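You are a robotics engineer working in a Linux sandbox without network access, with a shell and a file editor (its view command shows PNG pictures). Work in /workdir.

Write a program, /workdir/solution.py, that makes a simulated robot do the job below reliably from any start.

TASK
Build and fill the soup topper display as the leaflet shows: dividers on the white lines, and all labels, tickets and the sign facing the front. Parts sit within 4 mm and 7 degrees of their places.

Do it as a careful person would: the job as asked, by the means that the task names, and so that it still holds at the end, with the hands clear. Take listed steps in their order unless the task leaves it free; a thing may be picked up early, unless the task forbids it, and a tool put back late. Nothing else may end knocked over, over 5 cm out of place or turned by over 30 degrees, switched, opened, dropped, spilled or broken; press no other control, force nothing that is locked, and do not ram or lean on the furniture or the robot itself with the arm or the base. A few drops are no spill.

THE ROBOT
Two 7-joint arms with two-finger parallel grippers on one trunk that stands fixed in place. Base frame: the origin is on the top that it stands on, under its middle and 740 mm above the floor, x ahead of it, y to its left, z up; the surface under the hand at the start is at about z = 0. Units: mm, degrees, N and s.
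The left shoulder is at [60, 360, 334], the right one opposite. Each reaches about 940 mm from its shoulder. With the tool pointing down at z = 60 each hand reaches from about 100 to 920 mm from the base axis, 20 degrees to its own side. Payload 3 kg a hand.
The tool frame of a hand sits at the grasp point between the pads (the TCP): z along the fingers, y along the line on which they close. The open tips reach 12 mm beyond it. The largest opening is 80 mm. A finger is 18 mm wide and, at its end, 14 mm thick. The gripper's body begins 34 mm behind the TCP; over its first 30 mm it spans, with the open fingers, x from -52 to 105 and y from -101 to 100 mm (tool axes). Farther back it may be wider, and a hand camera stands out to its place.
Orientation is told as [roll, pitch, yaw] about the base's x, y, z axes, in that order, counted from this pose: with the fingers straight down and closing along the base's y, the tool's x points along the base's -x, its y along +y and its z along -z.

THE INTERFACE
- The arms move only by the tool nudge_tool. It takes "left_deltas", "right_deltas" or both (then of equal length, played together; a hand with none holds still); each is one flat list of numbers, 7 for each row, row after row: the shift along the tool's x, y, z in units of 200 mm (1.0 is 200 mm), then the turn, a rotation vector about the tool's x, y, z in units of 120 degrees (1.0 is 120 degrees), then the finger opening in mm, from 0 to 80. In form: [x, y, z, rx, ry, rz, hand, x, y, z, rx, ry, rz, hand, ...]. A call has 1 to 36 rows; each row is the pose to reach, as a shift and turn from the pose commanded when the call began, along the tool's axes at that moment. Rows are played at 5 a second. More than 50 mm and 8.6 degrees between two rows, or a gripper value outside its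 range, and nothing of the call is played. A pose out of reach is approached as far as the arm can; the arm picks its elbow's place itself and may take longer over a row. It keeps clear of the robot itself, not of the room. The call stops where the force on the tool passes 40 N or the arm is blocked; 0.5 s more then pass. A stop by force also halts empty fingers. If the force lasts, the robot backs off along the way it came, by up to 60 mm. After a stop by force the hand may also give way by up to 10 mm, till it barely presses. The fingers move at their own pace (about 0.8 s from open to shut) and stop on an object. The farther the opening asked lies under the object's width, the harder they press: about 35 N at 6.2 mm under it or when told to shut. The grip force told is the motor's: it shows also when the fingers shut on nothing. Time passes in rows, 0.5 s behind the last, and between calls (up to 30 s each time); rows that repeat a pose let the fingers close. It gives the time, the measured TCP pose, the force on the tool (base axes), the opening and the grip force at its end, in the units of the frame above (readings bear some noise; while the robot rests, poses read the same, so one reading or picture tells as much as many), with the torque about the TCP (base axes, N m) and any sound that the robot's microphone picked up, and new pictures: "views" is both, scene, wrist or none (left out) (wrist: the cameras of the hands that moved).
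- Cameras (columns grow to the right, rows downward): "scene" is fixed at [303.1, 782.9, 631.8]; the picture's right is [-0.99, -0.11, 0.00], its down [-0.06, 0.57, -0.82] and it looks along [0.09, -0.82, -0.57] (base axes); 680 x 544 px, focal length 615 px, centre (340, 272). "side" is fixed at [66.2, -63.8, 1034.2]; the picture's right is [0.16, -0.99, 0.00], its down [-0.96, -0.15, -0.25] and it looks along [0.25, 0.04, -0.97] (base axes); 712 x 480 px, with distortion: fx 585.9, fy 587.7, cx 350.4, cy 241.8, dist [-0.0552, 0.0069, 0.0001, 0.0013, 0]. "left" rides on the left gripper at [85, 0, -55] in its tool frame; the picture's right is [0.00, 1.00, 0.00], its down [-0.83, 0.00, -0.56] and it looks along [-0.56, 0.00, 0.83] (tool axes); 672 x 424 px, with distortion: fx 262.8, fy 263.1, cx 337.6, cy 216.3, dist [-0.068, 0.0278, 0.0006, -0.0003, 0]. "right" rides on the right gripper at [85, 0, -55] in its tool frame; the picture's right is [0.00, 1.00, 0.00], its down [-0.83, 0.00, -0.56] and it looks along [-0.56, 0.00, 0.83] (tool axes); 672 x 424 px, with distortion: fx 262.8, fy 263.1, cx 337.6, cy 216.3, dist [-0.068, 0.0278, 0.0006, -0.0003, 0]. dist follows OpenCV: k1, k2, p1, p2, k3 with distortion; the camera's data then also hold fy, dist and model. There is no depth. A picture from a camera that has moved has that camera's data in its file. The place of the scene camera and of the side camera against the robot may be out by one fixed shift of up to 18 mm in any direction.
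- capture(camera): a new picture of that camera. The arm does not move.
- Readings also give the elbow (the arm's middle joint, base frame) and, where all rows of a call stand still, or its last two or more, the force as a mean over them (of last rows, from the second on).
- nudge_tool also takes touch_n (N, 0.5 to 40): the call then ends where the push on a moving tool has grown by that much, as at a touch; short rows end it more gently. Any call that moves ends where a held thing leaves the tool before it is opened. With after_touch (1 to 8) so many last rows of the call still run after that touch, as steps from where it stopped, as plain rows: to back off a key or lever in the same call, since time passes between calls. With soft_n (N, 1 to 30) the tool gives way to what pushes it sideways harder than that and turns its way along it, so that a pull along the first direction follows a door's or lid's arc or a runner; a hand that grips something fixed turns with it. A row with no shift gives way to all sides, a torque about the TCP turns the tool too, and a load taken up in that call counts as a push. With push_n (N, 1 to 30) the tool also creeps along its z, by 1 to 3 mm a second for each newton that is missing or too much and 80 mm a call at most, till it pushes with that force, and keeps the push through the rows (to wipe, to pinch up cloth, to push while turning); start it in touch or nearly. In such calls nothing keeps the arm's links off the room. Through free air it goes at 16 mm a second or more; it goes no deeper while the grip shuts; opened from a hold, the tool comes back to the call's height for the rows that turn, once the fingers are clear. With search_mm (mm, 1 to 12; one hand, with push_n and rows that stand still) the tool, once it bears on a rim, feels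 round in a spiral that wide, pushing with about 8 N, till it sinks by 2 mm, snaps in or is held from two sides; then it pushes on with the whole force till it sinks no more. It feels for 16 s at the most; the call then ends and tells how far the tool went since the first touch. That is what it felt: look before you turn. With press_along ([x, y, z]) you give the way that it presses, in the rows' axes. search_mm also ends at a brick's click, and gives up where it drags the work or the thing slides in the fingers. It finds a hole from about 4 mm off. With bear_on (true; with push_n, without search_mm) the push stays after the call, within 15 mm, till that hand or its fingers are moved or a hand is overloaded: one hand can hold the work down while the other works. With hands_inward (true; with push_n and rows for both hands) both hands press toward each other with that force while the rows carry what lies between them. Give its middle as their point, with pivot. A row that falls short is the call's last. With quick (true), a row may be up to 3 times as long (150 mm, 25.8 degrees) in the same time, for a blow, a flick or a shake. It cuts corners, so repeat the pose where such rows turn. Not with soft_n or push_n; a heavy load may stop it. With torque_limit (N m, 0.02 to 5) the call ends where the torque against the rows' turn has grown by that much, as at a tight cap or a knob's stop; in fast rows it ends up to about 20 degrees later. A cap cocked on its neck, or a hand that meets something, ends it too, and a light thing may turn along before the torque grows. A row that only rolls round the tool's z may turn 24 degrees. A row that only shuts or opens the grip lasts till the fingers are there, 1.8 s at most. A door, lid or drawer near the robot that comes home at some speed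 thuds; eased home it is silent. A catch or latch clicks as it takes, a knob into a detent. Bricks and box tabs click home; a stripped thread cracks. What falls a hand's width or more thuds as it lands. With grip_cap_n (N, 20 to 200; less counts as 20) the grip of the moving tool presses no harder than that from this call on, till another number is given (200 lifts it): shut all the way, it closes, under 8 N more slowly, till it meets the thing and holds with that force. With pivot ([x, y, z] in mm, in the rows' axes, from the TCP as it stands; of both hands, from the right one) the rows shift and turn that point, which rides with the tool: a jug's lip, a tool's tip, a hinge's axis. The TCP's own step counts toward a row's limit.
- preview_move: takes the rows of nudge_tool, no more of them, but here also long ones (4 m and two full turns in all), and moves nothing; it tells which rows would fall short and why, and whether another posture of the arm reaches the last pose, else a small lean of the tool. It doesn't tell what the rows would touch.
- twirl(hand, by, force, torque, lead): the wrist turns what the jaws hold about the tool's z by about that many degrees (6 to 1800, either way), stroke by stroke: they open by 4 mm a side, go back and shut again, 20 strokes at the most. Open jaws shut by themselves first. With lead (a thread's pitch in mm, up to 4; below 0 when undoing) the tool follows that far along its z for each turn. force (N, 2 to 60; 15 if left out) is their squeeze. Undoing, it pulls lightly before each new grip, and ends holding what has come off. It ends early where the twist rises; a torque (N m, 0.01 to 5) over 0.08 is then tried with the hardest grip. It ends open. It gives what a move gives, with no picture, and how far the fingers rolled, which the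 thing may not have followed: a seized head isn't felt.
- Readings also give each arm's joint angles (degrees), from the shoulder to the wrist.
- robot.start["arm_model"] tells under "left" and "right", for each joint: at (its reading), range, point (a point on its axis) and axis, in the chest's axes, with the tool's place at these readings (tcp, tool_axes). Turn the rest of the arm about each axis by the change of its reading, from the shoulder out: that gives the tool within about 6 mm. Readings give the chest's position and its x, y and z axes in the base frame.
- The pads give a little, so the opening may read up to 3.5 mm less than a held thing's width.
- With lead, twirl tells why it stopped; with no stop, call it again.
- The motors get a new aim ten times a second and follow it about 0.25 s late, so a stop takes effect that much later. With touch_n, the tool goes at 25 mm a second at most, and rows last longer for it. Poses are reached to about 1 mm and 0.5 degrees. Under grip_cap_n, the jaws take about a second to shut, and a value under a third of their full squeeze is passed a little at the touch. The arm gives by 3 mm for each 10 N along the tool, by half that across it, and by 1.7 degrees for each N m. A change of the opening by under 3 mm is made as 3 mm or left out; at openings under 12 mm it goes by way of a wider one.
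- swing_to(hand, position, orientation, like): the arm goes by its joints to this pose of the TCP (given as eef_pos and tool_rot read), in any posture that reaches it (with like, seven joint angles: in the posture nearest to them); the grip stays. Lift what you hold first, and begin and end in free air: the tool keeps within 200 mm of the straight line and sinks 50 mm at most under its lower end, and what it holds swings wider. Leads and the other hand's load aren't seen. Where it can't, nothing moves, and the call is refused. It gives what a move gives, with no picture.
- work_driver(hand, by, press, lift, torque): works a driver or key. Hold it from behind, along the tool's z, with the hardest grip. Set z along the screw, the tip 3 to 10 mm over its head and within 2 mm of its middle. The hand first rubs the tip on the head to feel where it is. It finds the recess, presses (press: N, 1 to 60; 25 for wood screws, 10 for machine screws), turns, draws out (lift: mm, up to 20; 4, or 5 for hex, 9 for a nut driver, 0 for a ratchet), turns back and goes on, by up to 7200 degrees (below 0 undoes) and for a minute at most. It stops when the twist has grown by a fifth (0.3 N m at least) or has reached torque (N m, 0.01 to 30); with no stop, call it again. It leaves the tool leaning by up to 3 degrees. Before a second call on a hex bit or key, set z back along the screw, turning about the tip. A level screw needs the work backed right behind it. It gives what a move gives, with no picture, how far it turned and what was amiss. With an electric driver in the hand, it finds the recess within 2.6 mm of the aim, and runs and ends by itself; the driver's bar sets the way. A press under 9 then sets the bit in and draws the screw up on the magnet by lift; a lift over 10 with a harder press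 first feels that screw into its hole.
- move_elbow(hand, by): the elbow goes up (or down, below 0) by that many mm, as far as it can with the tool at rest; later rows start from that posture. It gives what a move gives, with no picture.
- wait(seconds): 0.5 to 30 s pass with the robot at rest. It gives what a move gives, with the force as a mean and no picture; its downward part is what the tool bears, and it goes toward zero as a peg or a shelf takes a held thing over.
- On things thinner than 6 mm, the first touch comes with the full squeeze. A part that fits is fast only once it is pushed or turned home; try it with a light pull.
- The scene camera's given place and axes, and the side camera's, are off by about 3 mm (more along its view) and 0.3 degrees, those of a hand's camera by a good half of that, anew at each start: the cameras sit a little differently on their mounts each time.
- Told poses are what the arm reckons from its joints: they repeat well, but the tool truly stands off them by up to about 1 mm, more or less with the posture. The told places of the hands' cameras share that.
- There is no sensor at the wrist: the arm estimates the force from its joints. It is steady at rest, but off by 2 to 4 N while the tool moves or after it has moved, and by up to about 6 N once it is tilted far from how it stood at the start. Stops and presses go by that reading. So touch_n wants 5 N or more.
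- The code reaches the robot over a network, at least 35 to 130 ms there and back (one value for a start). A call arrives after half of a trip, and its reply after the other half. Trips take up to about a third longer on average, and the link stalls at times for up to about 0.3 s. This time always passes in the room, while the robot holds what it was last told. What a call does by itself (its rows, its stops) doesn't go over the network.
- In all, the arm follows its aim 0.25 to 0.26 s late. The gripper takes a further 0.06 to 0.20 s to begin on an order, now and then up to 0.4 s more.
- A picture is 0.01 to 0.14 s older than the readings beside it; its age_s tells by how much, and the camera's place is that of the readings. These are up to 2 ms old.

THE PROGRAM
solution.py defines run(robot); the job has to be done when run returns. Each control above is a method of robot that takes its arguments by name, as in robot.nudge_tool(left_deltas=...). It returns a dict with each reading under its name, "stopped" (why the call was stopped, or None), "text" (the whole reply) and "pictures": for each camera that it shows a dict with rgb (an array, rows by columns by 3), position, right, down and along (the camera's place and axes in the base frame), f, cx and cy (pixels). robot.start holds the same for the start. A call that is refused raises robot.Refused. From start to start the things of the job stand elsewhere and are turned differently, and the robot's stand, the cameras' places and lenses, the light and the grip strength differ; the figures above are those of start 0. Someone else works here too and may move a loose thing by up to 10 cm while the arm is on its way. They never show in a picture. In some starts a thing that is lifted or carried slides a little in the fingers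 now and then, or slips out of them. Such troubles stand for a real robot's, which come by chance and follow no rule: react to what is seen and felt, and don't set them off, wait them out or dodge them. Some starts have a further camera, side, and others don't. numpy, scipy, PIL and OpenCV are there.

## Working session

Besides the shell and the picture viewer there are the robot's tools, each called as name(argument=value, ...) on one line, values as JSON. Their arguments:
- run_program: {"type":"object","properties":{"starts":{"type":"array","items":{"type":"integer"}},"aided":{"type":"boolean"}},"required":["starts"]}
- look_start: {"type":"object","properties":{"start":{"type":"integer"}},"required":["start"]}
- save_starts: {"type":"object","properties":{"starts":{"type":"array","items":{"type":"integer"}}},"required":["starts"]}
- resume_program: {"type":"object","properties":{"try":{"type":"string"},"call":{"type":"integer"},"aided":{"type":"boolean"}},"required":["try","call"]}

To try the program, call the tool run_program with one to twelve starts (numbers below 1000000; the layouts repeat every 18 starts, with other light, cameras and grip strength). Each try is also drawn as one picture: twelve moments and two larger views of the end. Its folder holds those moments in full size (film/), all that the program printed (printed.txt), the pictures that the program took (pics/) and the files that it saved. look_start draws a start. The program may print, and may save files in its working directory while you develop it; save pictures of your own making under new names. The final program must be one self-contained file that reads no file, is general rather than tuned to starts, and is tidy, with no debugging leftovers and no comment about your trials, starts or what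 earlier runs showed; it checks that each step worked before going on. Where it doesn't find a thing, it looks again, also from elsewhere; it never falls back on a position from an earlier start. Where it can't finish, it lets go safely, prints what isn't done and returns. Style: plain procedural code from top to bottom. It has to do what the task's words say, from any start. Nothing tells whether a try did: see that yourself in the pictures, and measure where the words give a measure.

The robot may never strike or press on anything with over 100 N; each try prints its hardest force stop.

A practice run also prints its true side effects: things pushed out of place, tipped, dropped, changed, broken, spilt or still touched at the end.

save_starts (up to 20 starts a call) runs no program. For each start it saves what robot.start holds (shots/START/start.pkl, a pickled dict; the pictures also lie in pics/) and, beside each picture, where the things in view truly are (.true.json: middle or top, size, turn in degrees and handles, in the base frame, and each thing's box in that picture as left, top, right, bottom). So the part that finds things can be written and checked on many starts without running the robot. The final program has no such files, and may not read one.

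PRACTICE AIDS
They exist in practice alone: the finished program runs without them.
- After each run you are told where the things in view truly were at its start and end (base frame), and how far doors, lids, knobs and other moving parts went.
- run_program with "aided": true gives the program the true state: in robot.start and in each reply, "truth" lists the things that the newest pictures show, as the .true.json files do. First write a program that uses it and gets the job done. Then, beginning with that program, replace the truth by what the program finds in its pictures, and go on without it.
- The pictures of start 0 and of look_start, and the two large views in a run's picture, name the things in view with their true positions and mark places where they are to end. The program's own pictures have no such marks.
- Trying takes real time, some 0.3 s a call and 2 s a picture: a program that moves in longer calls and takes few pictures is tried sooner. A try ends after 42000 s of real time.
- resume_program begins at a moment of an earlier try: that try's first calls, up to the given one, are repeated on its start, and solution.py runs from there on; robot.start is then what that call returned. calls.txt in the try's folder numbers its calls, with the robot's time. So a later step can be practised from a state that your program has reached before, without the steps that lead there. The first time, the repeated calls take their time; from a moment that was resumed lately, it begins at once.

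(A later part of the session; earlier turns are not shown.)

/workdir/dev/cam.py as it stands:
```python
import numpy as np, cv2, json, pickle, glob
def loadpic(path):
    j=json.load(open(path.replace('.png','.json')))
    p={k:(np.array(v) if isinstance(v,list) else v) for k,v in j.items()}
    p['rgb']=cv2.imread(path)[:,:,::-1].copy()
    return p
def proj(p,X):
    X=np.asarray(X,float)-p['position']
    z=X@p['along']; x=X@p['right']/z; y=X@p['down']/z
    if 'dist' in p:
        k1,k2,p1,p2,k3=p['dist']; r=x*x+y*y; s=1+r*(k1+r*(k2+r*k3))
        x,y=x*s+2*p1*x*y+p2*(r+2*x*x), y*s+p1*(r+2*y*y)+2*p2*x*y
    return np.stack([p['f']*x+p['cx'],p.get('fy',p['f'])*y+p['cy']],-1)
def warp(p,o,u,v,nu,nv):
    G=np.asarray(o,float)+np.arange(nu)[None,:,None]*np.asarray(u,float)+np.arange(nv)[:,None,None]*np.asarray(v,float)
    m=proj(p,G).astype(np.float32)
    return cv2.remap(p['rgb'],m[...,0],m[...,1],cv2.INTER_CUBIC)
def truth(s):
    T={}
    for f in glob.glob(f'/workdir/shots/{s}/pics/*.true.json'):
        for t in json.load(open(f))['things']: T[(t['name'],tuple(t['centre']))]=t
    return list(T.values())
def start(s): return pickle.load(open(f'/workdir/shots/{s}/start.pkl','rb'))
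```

```bash
cd /workdir && cat dev/p8*.py; cat dev/rec.py; cat dev/lg.sh; cat dev/ed.py
```

```text
# ---------------------------------------------------------------- picking up and setting down

SHIFTS = ((0, 0), (0, 0), (1.5, 0), (-1.5, 0), (0, 1.5), (0, -1.5))  # of the tries at a seat


def grasp(cell, hand, thing, grip, pose):
    """Shut the fingers on a thing that is at that pose; True if they hold it."""
    set_fingers(cell, hand, 0, grip_cap_n=thing.kind.squeeze)
    log("  gripped", cell.readings[hand + "_grip_width"], cell.readings[hand + "_grasp_force"], cell.readings[hand + "_ft_force"])  #dev
    if not grips_well(cell, hand, grip):
        set_fingers(cell, hand, grip.width + grip.spare)
        return False
    off = np.linalg.inv(tool_now(cell, hand)) @ pose @ grip.pose
    turn = np.degrees(np.arctan2(off[0, 2], off[2, 2]))  # in all other ways the fingers line it up
    thing.in_tool = frame((off[0, 3], 0, off[2, 3]), (0, turn, 0)) @ np.linalg.inv(grip.pose)
    thing.hand, thing.grip, thing.on, thing.place, thing.views = hand, grip, None, None, []
    return True


def pick_up(cell, plan):
    """Grip and lift a thing as planned; False if a closer look calls for a new plan."""
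    thing, hand, grip = plan.thing, plan.hand, plan.grip
    travel(cell, hand, plan.take[0])
    planned = straightened(thing.pose)
    unchanged = look_at(cell, hand, thing)
    pose = straightened(thing.pose)
    shift, turn = gap(planned, pose)
    lay_out(cell, plan)
    if not unchanged or shift > 15 or turn > 20 or plan.room < -1.5:
        log("  new plan needed", shift, turn, [one and one.name for one in plan.blockers])  #dev
        return False
    back, above, there, _ = [tool_at(station) for station in plan.take]
    go(cell, hand, *[back] * (shift > 3 or turn > 5), above)
    short = feel_to(cell, hand, there, 4)
    if short < 3 and grip.sink:
        feel_to(cell, hand, frame(grip.sink * unit((there - above)[:3, 3])) @ there, 1)
    if short > 3 + grip.sink or not grasp(cell, hand, thing, grip, pose):
        go(cell, hand, above, back)
        lose(thing)
        raise Setback("the fingers missed the " + thing.name)
    go(cell, hand, raised(tool_now(cell, hand), plan.lift + 12), step=10)
    return True


def hand_over(cell, plan):
    """Hold a thing out in the air and let the other hand take it."""
    thing, giver, taker, grip = plan.thing, plan.hand, OTHER[plan.hand], plan.next_grip
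    travel(cell, giver, plan.leave[2])
    locate_load(cell, look(cell, giver), thing)
    there = thing.pose @ grip.pose
    back = there @ frame((0, 0, -50))
    cell.opening[taker] = min(80.0, grip.width + WIDE)
    travel(cell, taker, station_of(cell, taker, back))
    if feel_to(cell, taker, there, 4) > 3 or not grasp(cell, taker, thing, grip, thing.pose):
        go(cell, taker, back)
        raise Setback("the " + taker + " hand could not take the " + thing.name + " over")
    set_fingers(cell, giver, plan.grip.width + RELEASE)
    go(cell, giver, tool_now(cell, giver) @ frame((0, 0, -45)), step=12)
    take_over(cell, taker)


def line_up(cell, thing, seat, height, shift):
    """Bring the held thing that high over its seat, by eye; gives the tool pose that seats it."""
    hand = thing.hand
    for _ in range(4):
        view = look(cell, hand)
        if seat.carrier is not None:
            locate_carrier(cell, view, seat.carrier)
        if locate_load(cell, view, thing) and seat.carrier is cell.base and is_product(thing):
            raise Setback("the " + thing.name + " has slid in the fingers")
        aim = frame((*shift, 0)) @ seat_pose(seat) @ np.linalg.inv(thing.in_tool)
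        distance, turn = gap(raised(aim, height), tool_now(cell, hand))
        log("    off aim", vec(np.linalg.inv(tool_now(cell, hand)) @ raised(aim, height)))  #dev
        if distance < 1.5 and turn < 0.8:
            break
        go(cell, hand, raised(aim, height + 4), raised(aim, height), step=6)
    return aim


def lower_in(cell, thing, aim, height):
    """Lower the held thing from that height, feeling for its slot if it meets a rim; True if it is in."""
    hand = thing.hand
    go(cell, hand, raised(aim, height - 3))
    short = feel_to(cell, hand, raised(aim, -1.5), 4 if is_product(thing) else 1.5) - 1.5
    log("  lowered: short", short, "lateral", (tool_now(cell, hand) - aim)[:2, 3], cell.readings[hand + "_ft_force"], cell.readings[hand + "_grip_width"])  #dev
    if short > 5 and not is_product(thing):
        down = [float(-value) for value in tool_now(cell, hand)[2, :3]]
        cell.readings = cell.robot.nudge_tool(**rows_for(cell, hand, [station_now(cell, hand)] * 2),
                                              push_n=8, search_mm=4, press_along=down)
        follow_load(cell, hand)
        short = (tool_now(cell, hand) - aim)[2, 3]
        log("  searched: short", short, "lateral", (tool_now(cell, hand) - aim)[:2, 3], cell.readings[hand + "_ft_force"])  #dev
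    return short < 5


def set_down(cell, thing, seat):
    """Set the held thing on a seat, let it go and measure it."""
    hand, scene = thing.hand, obstacles(cell, thing)
    aim, height = seat_pose(seat) @ np.linalg.inv(thing.in_tool), free_height(scene, thing.kind, seat_pose(seat))
    stations = height and way_in(cell, hand, aim, height)
    if not height or room_along(cell, scene, hand, stations, thing.grip.width + RELEASE).min() < -3:
        raise NoWay("there is no room to set the " + thing.name + " down")
    travel(cell, hand, stations[3], onward=stations[2::-1])
    go(cell, hand, raised(aim, height))
    for shift in SHIFTS:
        aim = line_up(cell, thing, seat, height, shift)
        if lower_in(cell, thing, aim, height):
            break
        go(cell, hand, raised(tool_now(cell, hand), 8), raised(aim, height + 4), raised(aim, height), step=6)
    else:
        raise Setback("the " + thing.name + " does not go into its seat")
    thing.hand, thing.on, thing.place = None, seat.carrier, seat.carrier and seat.place
    set_fingers(cell, hand, thing.grip.width + RELEASE)
    put(cell, thing, seat_pose(seat))
    back, above = [tool_at(station) for station in way_in(cell, hand, tool_now(cell, hand), 0)[:2]]
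    go(cell, hand, above, back, step=12)
    look_at(cell, hand, thing)


def put_away(cell, thing):
    """Set a held thing wherever it can wait: standing if that can be done, else as it hangs in the hand."""
    hand = thing.hand
    take_over(cell, hand)
    seats = resting_places(cell, thing) + free_spots(cell, thing, DOWN @ thing.in_tool, 300)
    for seat in seats:
        seat.cost += strain(cell, hand, seat_pose(seat) @ np.linalg.inv(thing.in_tool))
    for seat in sorted(seats, key=lambda seat: seat.cost):
        if seat.cost < np.inf and thing.hand == hand:
            log("  put away", thing.name, seat_pose(seat)[:3, 3], seat.cost)  #dev
            try:
                set_down(cell, thing, seat)
            except NoWay:
                continue
            except Setback:
                if thing.hand is None or seat.carrier is None or seat.carrier.pose is None:
                    raise
    if thing.hand is not None:
        raise Setback("the " + thing.name + " cannot be set down")


def bring(cell, things, seats):
    """Take one of the things to one of the seats; False if no hand can, as things stand.

    Where only a loose product is in the way, that one is moved instead."""
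    plan, blockers = choose(cell, direct_plans(cell, things, seats))
    for _ in range(2):
        if plan is None and blockers:
            log("aside:", blockers[0].name, blockers[0].pose[:3, 3])  #dev
            plan, blockers = choose(cell, direct_plans(cell, blockers[:1], free_spots(cell, blockers[0])))
    if plan is not None and pick_up(cell, plan):
        set_down(cell, plan.thing, plan.seat)
    return plan is not None


def stand_up(cell, thing):
    """Set a fallen thing upright, with one hand or with both, or else lay it where that is easier."""
    log("STAND UP", thing.name)  #dev
    seats = resting_places(cell, thing)
    if not bring(cell, [thing], seats):
        plan = choose(cell, passing_plans(cell, thing, seats))[0]
        if plan is None:
            if not bring(cell, [thing], free_spots(cell, thing, straightened(thing.pose))):
                raise Setback("the fallen " + thing.name + " cannot be taken up")
        elif pick_up(cell, plan):
            hand_over(cell, plan)
            put_away(cell, thing)
    if is_upright(thing.pose) and thing.kind is not DIVIDER:
        lose(thing)  # which way it faces has to be seen anew


# ---------------------------------------------------------------- the job

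def leaflet_steps(cell):
    """What goes where on the base, in the leaflet's order."""
    places = [("divider", 0, y) for y in LINES[::-1]]
    places += [(colour + " ticket", TICKET_X, LANES[colour]) for colour in ("yellow", "green", "red")]
    places += [(name, x, LANES[kind.colour]) for name, kind in PRODUCTS.items() for x in (PRODUCT_X, -PRODUCT_X)]
    places += [("sign", SIGN_X, 0)]
    return [Record(name=name, seats=[new_seat(cell.base, frame((x, y, FLOOR)) @ flip)
                                     for flip in FLIPS[:2 if name == "divider" else 1]]) for name, x, y in places]


def occupant(cell, step):
    return next((thing for thing in others(cell) if thing.name == step.name and thing.on is cell.base
                 and gap(thing.place, step.seats[0].place)[0] < 10), None)


def is_done(cell, step):
    thing = occupant(cell, step)
    if thing is None or cell.base.pose is None:
        return False
    centre = frame(thing.kind.middle)
    return any(shift < 3 and turn < 5 for shift, turn in
               (gap(thing.pose @ centre, seat_pose(seat) @ centre) for seat in step.seats))


def do_step(cell, steps, step):
    """One move towards having a step done: straight to its place, else by way of another."""
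    log("STEP", step.name, step.seats[0].place[:2, 3], cell.readings["time_s"], "AGAIN" * (occupant(cell, step) is not None))  #dev
    placed = [occupant(cell, other) for other in steps if is_done(cell, other)]
    things = [occupant(cell, step)] if occupant(cell, step) else [
        thing for thing in cell.things if thing.name == step.name and thing not in placed]
    if not bring(cell, things, step.seats):
        if not any(bring(cell, [thing], resting_places(cell, thing)) for thing in things):
            raise Setback("the " + step.name + " cannot be reached")


def work(cell, steps):
    """Put right whatever is amiss, else go on with the first step that is not done."""
    find_lost(cell)
    held = [thing for thing in cell.things if thing.hand is not None]
    fallen = [thing for thing in cell.things if not is_upright(thing.pose)]
    open_steps = [step for step in steps if not is_done(cell, step)]
    if held:
        put_away(cell, held[0])
    elif fallen:
        stand_up(cell, fallen[0])
    elif open_steps:
        do_step(cell, steps, open_steps[0])
    find_lost(cell)
    inspect(cell)


def draw_up(cell):
    """Raise hands that are low, straight up."""
    for hand in SIDE:
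        station = station_now(cell, hand)
        if station[2] < 150:
            with suppress(Setback):
                move(cell, hand, [np.r_[station[:2], 160, station[3:]]], 20)


def let_go(cell):
    """Lower what a hand still holds until it rests on something, and take the hands clear."""
    for hand in sorted(SIDE, key=cell.parked.get):
        thing = held_by(cell, hand)
        if thing is not None:
            with suppress(Setback):
                feel_to(cell, hand, raised(tool_now(cell, hand), -tool_now(cell, hand)[2, 3]), 4)
            lose(thing)
            set_fingers(cell, hand, thing.grip.width + RELEASE)
            draw_up(cell)
        with suppress(Setback):
            park(cell, hand)


def new_cell(robot):
    """All that is known of the robot and the bench."""
    start = robot.start
    cell = Record(robot=robot, readings=start, bench_middle=None, working="right",
                  opening=dict.fromkeys(SIDE, 80.0), parked=dict.fromkeys(SIDE, False),
                  correction=dict.fromkeys(SIDE, np.eye(4)), grey={}, mount={}, shoulder={}, arm={})
    cell.base, cell.block = new_thing("base", BASE), new_thing("block", BLOCK)
    cell.leaflet = new_thing("leaflet", LEAFLET)
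    cell.things = [cell.base, cell.block, cell.leaflet, new_thing("mast", MAST, np.eye(4))]
    cell.things += [new_thing(name, kind) for name, kind in PRODUCTS.items() for _ in range(2)]
    for hand in SIDE:
        cell.mount[hand] = np.linalg.inv(tool_now(cell, hand)) @ told_camera(start["pictures"][hand])
        cell.arm[hand] = arm_model(start, hand)
        cell.shoulder[hand] = cell.arm[hand].points[0]
        cell.things.append(new_thing("arm foot", ARM_FOOT, frame((*cell.shoulder[hand][:2], 0))))
    return cell


def run(robot):
    cell = new_cell(robot)
    if not take_stock(cell):
        print("Not done: nothing is built, for the base, the leaflet or the block is not to be seen.")
        return
    steps, most, vain, trouble = leaflet_steps(cell), 0, 0, None
    while vain < 14:
        try:
            work(cell, steps)
            trouble = None
        except (Setback, robot.Refused) as setback:
            log("SETBACK", setback)  #dev
            trouble = setback
            draw_up(cell)
        done = sum(is_done(cell, step) for step in steps)
        if done == len(steps) and trouble is None:
            break
        most, vain = max(most, done), 0 if done > most else vain + 1
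    let_go(cell)
    left = [step.name for step in steps if not is_done(cell, step)]
    if left or trouble:
        print("Not done:", ", ".join(left) or "the last check", "(%s)" % trouble if trouble else "")
# development only: records every call of a try
import pickle as _pickle, time as _time
class _Rec:
    def __init__(s, robot):
        s._r=robot; s.start=robot.start; s.Refused=robot.Refused; s._f=open('rec.pkl','wb'); s.n=0; s.truth=robot.start.get('truth'); s._put('start',{},robot.start)
    def _put(s,name,kw,r):
        if isinstance(r,dict) and r.get('pictures'):
            r=dict(r); r['pictures']={k:{**p,'rgb':cv2.imencode('.png',p['rgb'],[cv2.IMWRITE_PNG_COMPRESSION,1])[1]} for k,p in r['pictures'].items()}
        _pickle.dump((name,kw,r),s._f); s._f.flush()
    def __getattr__(s,name):
        def call(**kw):
            try: r=getattr(s._r,name)(**kw)
            except s.Refused as e:
                s._put(name,kw,'refused: '+str(e)); log('REFUSED',name,str(e)[:200]); raise
            s.n+=1
            if r.get('truth'): s.truth=r['truth']
            s._put(name,kw,r)
            if r.get('stopped'): log('   stop:',r['stopped'][:150])
            for l in r['text'].split('\n'):
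                if name!='preview_move' and ('reach' in l or 'hear' in l or 'sound' in l.lower()): log('   text:',l[:200])
            return r
        return call
_log=[None,None]
def log(*a):
    if _log[0] is None: _log[0]=open('log.txt','w')
    a=[np.round(x,1).tolist() if isinstance(x,(np.ndarray,float)) else x for x in a]
    print('[%d]'%(_log[1].n if _log[1] else 0),*a,file=_log[0],flush=True)
_run=run
def run(robot):
    import traceback
    _log[1]=_Rec(robot); t=_time.process_time()
    try: _run(_log[1])
    except Exception:
        log(traceback.format_exc()); print(traceback.format_exc()[-400:])
    log('cpu',_time.process_time()-t)
def yaw(p): return float(np.degrees(np.arctan2(p[1,0],p[0,0])))
def vec(T): return np.r_[T[:3,3],Rotation.from_matrix(T[:3,:3]).as_rotvec(degrees=True)]
def err(cell,thing,pose):
    T=getattr(cell.robot,'truth',None) or []; w=thing.name.split(); c=apply(pose,thing.kind.middle)
    T=[t for t in T if w[0] in t['name'] and w[-1] in t['name']]
    if not T: return ''
    t=min(T,key=lambda t:np.linalg.norm(t['centre']-c)); d=wrap(yaw(pose)-t['yaw']-90)
    if thing.kind is DIVIDER: d=wrap(2*d)/2
    return 'ERR %s %.1f tilt %.1f/%s'%(np.round(c-t['centre'],1).tolist(),d,np.degrees(np.arccos(min(1,pose[2,2]))),t['tilt'])
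def _snap(name):
    f=globals()[name]
    def g(cell,views,thing,*a,**k):
        view=views[-1] if isinstance(views,list) else views
        ix=lambda t:None if t is None else [o is t for o in cell.things].index(True)
        st=dict(things=[(t.name,t.pose,ix(t.on),t.place,t.hand,t.in_tool,t.grip and dict(vars(t.grip)),{q:getattr(t,q) for q in ('last_pose',) if hasattr(t,q)}) for t in cell.things],thing=ix(thing),
                correction=dict(cell.correction),grey=dict(cell.grey),hand=view.hand,bench=cell.bench_middle,args=(a,k),views=[(v.number,v.camera) for v in (views if isinstance(views,list) else [views])])
        _log[1]._put('snap:'+name,st,None)
        return f(cell,views,thing,*a,**k)
    globals()[name]=g
for _n in ('locate','locate_load','find_anyhow'): _snap(_n)
_look=look
def look(cell,hand):
    v=_look(cell,hand); v.number=_log[1].n; return v
#!/bin/bash
grep -v "stop: stopped in row.*changed by as much\|move ended\|pads " /workdir/runs/$1/log.txt | sed 's/-0\.0\b/0/g; s/\.0\b//g; s/, /,/g; s/  */ /g' | cut -c1-${2:-200}
def sub(f,a,b,n=1):
    s=open('/workdir/dev/'+f).read(); assert s.count(a)>=1,(f,a); assert n==0 or s.count(a)==n,(f,a,s.count(a)); open('/workdir/dev/'+f,'w').write(s.replace(a,b))
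def func(f,name,new):
    import re
    s=open('/workdir/dev/'+f).read(); m=re.search(r'^def '+name+r'\(.*?(?=^\S|\Z)',s[s.index('def '+name+'('):],re.S|re.M); a=s.index('def '+name+'(')
    body=s[a:]; k=re.search(r'\n\n\n(?=\S)',body); end=a+k.start() if k else len(s.rstrip('\n'))
    open('/workdir/dev/'+f,'w').write(s[:a]+new.strip('\n')+s[end:])
```

```bash
cd /workdir && cat dev/dry.py; cat dev/off.py; cat dev/t25.py; cat dev/build.py dev/mk.py; ls runs | tail -20
```

```text
# planner dry run: perfect perception, no physics, rough IK
import off; from off import *
import cam
from scipy.spatial.transform import Rotation as Rot
def fk(m,q):
    T=np.eye(4); ax=[];pt=[]
    for a,p,d in zip(m['axis'],m['point'],np.subtract(q,m['at'])):
        a=np.array(a);p=np.array(p); ax.append(T[:3,:3]@a); pt.append(apply(T,p))
        M=np.eye(4); M[:3,:3]=Rot.from_rotvec(a*d,degrees=True).as_matrix(); M[:3,3]=p-M[:3,:3]@p; T=T@M
    E=np.eye(4); E[:3,:3]=np.array(m['tool_axes']).T; E[:3,3]=m['tcp']; return T@E,np.array(ax),np.array(pt)
def ik(m,q,goal):
    goal=frame((0,0,-334))@goal; lo,hi=np.array(m['range']).T; q=np.array(q,float)
    for it in range(25):
        T,ax,pt=fk(m,q); e=np.r_[goal[:3,3]-T[:3,3],200*Rot.from_matrix(goal[:3,:3]@T[:3,:3].T).as_rotvec()]
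        if np.linalg.norm(e)<.5 and it>2: return q,True
        J=np.c_[np.cross(ax,T[:3,3]-pt),200*ax].T; P=J.T@np.linalg.inv(J@J.T+30*np.eye(6))
        g=np.cross(ax,pt[3]-pt)[:,2]*(np.arange(7)<3)/1500-np.radians(np.maximum(0,q-hi+12)-np.maximum(0,lo+12-q))
        q=np.clip(q+np.degrees(np.clip(P@e+(np.eye(7)-P@J)@g*(it<3),-.3,.3)),lo,hi)
    return q,np.linalg.norm(e)<4
class Fake:
    class Refused(Exception): pass
    def __init__(s,k): s.start=cam.start(k); s.r=dict(s.start); s.truth=None; s.n=0; s.cell=None; s.w={'left':0,'right':0}
    def play(s,kw):
        h='left' if 'left_deltas' in kw else 'right'; T=tool_at([*s.r[h+'_eef_pos'],*s.r[h+'_tool_rot']]); q=s.r[h+'_joint angles']; bad=[]
        for k,row in enumerate(np.reshape(kw[h+'_deltas'],(-1,7))):
            L=np.eye(4); L[:3,3]=row[:3]*200; L[:3,:3]=Rot.from_rotvec(row[3:6]*120,degrees=True).as_matrix(); G=T@L
            q,ok=ik(s.start['arm_model'][h],q,G)
            if not ok: bad.append((k,np.int32(q).tolist()))
        return h,G,q,row[6],bad
    def preview_move(s,**kw):
        bad=s.play(kw)[4]; return {'text':'fall short %s'%bad[:1] if bad else 'ok'}
    def nudge_tool(s,**kw):
        h,G,q,w,bad=s.play(kw); s.n+=1
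        if bad: print('   (out of reach',h,np.int32(G[:3,3]),bad[0],')')
        if 'grip_cap_n' in kw: s.w[h]=s.width
        elif w>0: s.w[h]=0
        s.r={**s.r,h+'_eef_pos':G[:3,3],h+'_tool_rot':Rot.from_matrix((G@DOWN)[:3,:3]).as_euler('xyz',degrees=True),h+'_joint angles':q,h+'_grip_width':max(w,s.w[h]),'stopped':None,h+'_elbow':fk(s.start['arm_model'][h],q)[2][3]+(0,0,334)}
        return s.r
    def swing_to(s,hand,position,orientation,like):
        q,ok=ik(s.start['arm_model'][hand],like,tool_at([*position,*orientation])); s.r={**s.r,hand+'_joint angles':q}; return s.r
def setup(cell,k):
    T=cam.truth(k); P=lambda t:frame((*t['centre'][:2],0),(0,0,t['yaw']+90)); get=lambda w:[t for t in T if w in t['name']]
    d=get('divider'); base=get('display base') or [{'centre':[{0:368}.get(k,0),8],'yaw':-90}]
    put(cell,cell.base,frame((*BASES[k],0))); cell.bench_middle=np.array(BASES[k],float)
    put(cell,cell.block,frame((*np.mean([t['centre'][:2] for t in d],0),0),(0,0,d[0]['yaw']+90))); put(cell,cell.leaflet,P(get('leaflet')[0]))
    for n in PRODUCTS:
        for th,t in zip([x for x in cell.things if x.name==n],get(n.split()[0])): put(cell,th,P(t))
    parts=[(new_thing('divider',DIVIDER),p) for p in RAILS]+[(new_thing('sign',SIGN),STAND)]
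    parts+=[(new_thing(c+' ticket',TICKETS[c]),p) for c,p in zip(('red','green','yellow'),HOLDERS)]
    for th,pl in parts: th.on,th.place=cell.block,pl; put(cell,th,cell.block.pose@pl); cell.things.append(th)
    for th in cell.things:
        if th.pose is None: print('   (no truth for',th.name,')'); put(cell,th,frame((BASES[k][0]+200,BASES[k][1]-450,0)))
    return True
import json,os
BASES={}
for k in range(18):
    b=[t for t in cam.truth(k) if 'display base' in t['name']]
    BASES[k]=b[0]['centre'][:2] if b else None
BASES.update({int(k):v for k,v in json.load(open('/workdir/dev/bases.json')).items()} if os.path.exists('/workdir/dev/bases.json') else {})
def blind(R,out):
    off.look=lambda c,h:Record(camera=np.eye(4))
    for n in ('locate','locate_load'): setattr(off,n,lambda *a,**kw:None)
    off.locate_carrier=lambda c,v,t:t.pose; off.outline=lambda *a:[]; off.check_around=lambda *a:True
    def pk(cell,plan,f=pick_up):
        g=seat_pose(plan.seat); out.append('%s%s%s/%d%s'%(plan.hand[0].upper(),plan.thing.name[:3],'>pass' if plan.next_grip else '' if plan.seat.carrier is cell.base else '>aside',round(plan.take[2][4]),'e' if plan.grip.width==32 else '')); return f(cell,plan)
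    def gr(cell,hand,thing,grip,pose,f=grasp): R.width=grip.width; return f(cell,hand,thing,grip,pose)
    def la(cell,t,b,n,f=look_around):
        w=cell.working; v=f(cell,t,b,n); out.append('(%d views)'%len(v)) if len(v)<n else out.append('(sw)') if w!=cell.working else 0; return v
    off.pick_up=pk; off.grasp=gr; off.look_around=la
    def rc(cell,*a,f=draw_up): out.append('SETBACK(%s)'%sys.exc_info()[1]); return f(cell,*a)
    off.draw_up=rc
if __name__=='__main__':
  off.VERB='v' in sys.argv
  for k in [int(a) for a in sys.argv[1:] if a!='v']:
    R=Fake(k); t0=time.time(); out=[]
    off.take_stock=lambda c:setup(c,k); blind(R,out)
    try: off.run(R)
    except Exception: import traceback; traceback.print_exc()
    print(k,' '.join(out),'%ds'%(time.time()-t0),flush=True)
import sys,time; sys.path.insert(0,'/workdir/dev')
import glob as _g
for _f in sorted(_g.glob('/workdir/dev/p[0-9]_*.py')): exec(compile(open(_f).read(),_f,'exec'))
from load import load
from cam import truth
def mkcell(start):
    cell=SimpleNamespace(readings=start,grey={},correction={h:np.eye(4) for h in SIDE},mount={},opening={'left':80,'right':80},shoulder={'left':np.array([60,360,334.]),'right':np.array([60,-360,334.])})
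    for h in SIDE: cell.mount[h]=np.linalg.inv(tool_now(cell,h))@told_camera(start['pictures'][h])
    cell.base,cell.block,cell.leaflet=new_thing('base',BASE),new_thing('block',BLOCK),new_thing('leaflet',LEAFLET)
    cell.things=[cell.base,cell.block,cell.leaflet,new_thing('mast',MAST,np.eye(4))]+[new_thing('foot',ARM_FOOT,frame((60,y,0))) for y in (360,-360)]
    return cell
def views_of(cell,R):
    V=[]
    for n,kw,r in R:
        if n=='capture': V.append(make_view(cell,kw['camera'],r['pictures'][kw['camera']])); V[-1].truth=r.get('truth')
        elif isinstance(r,dict) and 'left_eef_pos' in r: cell.readings=r
    return V
def yaw(p): return float(np.degrees(np.arctan2(p[1,0],p[0,0])))
def draw(cell,v,things=None,z=2,allc=False):
    im=cv2.resize(np.clip((v.rgb*v.gain)[...,::-1]*125,0,255).astype(np.uint8),None,fx=z,fy=z,interpolation=cv2.INTER_CUBIC)
    for t in things or others(cell):
        P=t.kind.cloud if t.kind.colour is None else outline(cell,v,t,t.pose)[:,:3]
        for a in project(v,apply(t.pose,P)):
            if abs(a).max()<2000: cv2.circle(im,tuple(np.int32(((a+.5)*z-.5)*16)),12,(255,255,0),-1,cv2.LINE_AA,4)
    return im[::-1,::-1]
def log(*a):
    if VERB: print(*[np.round(x,1).tolist() if isinstance(x,(np.ndarray,float)) else x for x in a])
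VERB=False
_src=open('/workdir/dev/rec.py').read(); exec(_src[_src.index('def vec'):_src.index('def _snap')])
KINDS={'base':BASE,'block':BLOCK,'leaflet':LEAFLET,'mast':MAST,'arm foot':ARM_FOOT,'divider':DIVIDER,'sign':SIGN,**PRODUCTS,**{c+' ticket':k for c,k in TICKETS.items()}}
def snaps(run,which=None):
    """yields (call number, function, cell, view, thing) as they stood when the function was called"""
    R=load(run); n=0; start=R[0][2]; rd=start; pic={}; tr=None; shots={}
    for name,kw,r in R[1:]:
        if name.startswith('snap:'):
            if which and name[5:]!=which: continue
            cell=new_cell(SimpleNamespace(start=start,truth=tr)); cell.readings=rd
            cell.correction,cell.grey,cell.bench_middle=kw['correction'],kw['grey'],kw['bench']
            cell.things=[new_thing(t[0],KINDS[t[0]],t[1]) for t in kw['things']]
            for th,t in zip(cell.things,kw['things']):
                th.on=None if t[2] is None else cell.things[t[2]]; th.place,th.hand,th.in_tool,th.grip=t[3:7]; th.grip=Record(**th.grip) if isinstance(th.grip,dict) else th.grip
                for q,v in t[7].items(): setattr(th,q,v)
            cell.base,cell.block,cell.leaflet=cell.things[:3]; cell.args=kw['args']
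            cell.views=[]
            for m,camera in kw.get('views',[]):
                cell.readings=shots[m][1]; cell.views.append(make_view(cell,*list(shots[m][0].items())[0])); cell.views[-1].camera=camera
            cell.readings=rd
            yield n,name[5:],cell,make_view(cell,kw['hand'],pic[kw['hand']]),cell.things[kw['thing']]
        elif isinstance(r,dict):
            n+=1; tr=r.get('truth') or tr
            if name=='capture': pic.update(r['pictures']); shots[n]=(r['pictures'],rd)
            elif 'left_eef_pos' in r: rd=r
def crop(im,view,pts,z=2,m=40):
    H,W=im.shape[:2]; p=(project(view,pts)+.5)*z; p=np.c_[W-p[:,0],H-p[:,1]]
    a=np.clip(np.int32(p.min(0)-m),0,None); b=np.int32(p.max(0)+m); return im[a[1]:b[1],a[0]:b[0]]
def sheet(name,ims,cols):
    H=max(i.shape[0] for i in ims);W=max(i.shape[1] for i in ims)
    o=np.zeros(((len(ims)+cols-1)//cols*H,cols*W,3),np.uint8)
    for k,i in enumerate(ims): o[k//cols*H:k//cols*H+i.shape[0],k%cols*W:k%cols*W+i.shape[1]]=i
    cv2.imwrite('/workdir/view/'+name+'.png',o)
# views and colour evidence of a find_anyhow call:  RUN call
from off import *
for n,f,cell,v,t in snaps(sys.argv[1],'find_anyhow'):
    if n!=int(sys.argv[2]): continue
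    print([ (x['name'],x['centre'],x['yaw'],x['tilt']) for x in cell.robot.truth or [] if t.name.split()[-1] in x['name']])
    ims=[]
    for v in cell.views[:4]:
        ims.append(np.clip((v.rgb*v.gain)[::-1,::-1,::-1]*125,0,255).astype(np.uint8))
        e=evidence(v,t.kind.colour); a=open_area(cell,v,t,cell.base.pose[:3,3])
        ims.append(np.uint8(np.dstack([e*255,e*255,np.maximum(e*255,(1-a)*120)])[::-1,::-1]))
    sheet('a',ims,2); break
import glob,sys
src='\n\n'.join(open(f).read() for f in sorted(glob.glob('/workdir/dev/p[0-9]_*.py')))
if 'final' in sys.argv: src='\n'.join(l for l in src.split('\n') if not l.rstrip().endswith('#dev'))
else: src+='\n\n'+open('/workdir/dev/rec.py').read()
open('/workdir/solution.py','w').write(src); compile(src,'solution.py','exec'); print(len(src.split('\n')),'lines')
import glob,sys
src='\n\n'.join(open(f).read() for f in sorted(glob.glob('/workdir/dev/p[0-9]_*.py')))+'\n\n'+open(sys.argv[1]).read()+'\n\n'+open('/workdir/dev/rec.py').read()
open('/workdir/solution.py','w').write(src); compile(src,'solution.py','exec')
009_start0
009_start12
009_start7
010_start0
010_start7
010_start9
011_start16
011_start8
012_start0
012_start12
012_start16
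012_start7
012_start8
012_start9
013_start16
014_start7
015_start0
015_start12
015_start8
015_start9
```

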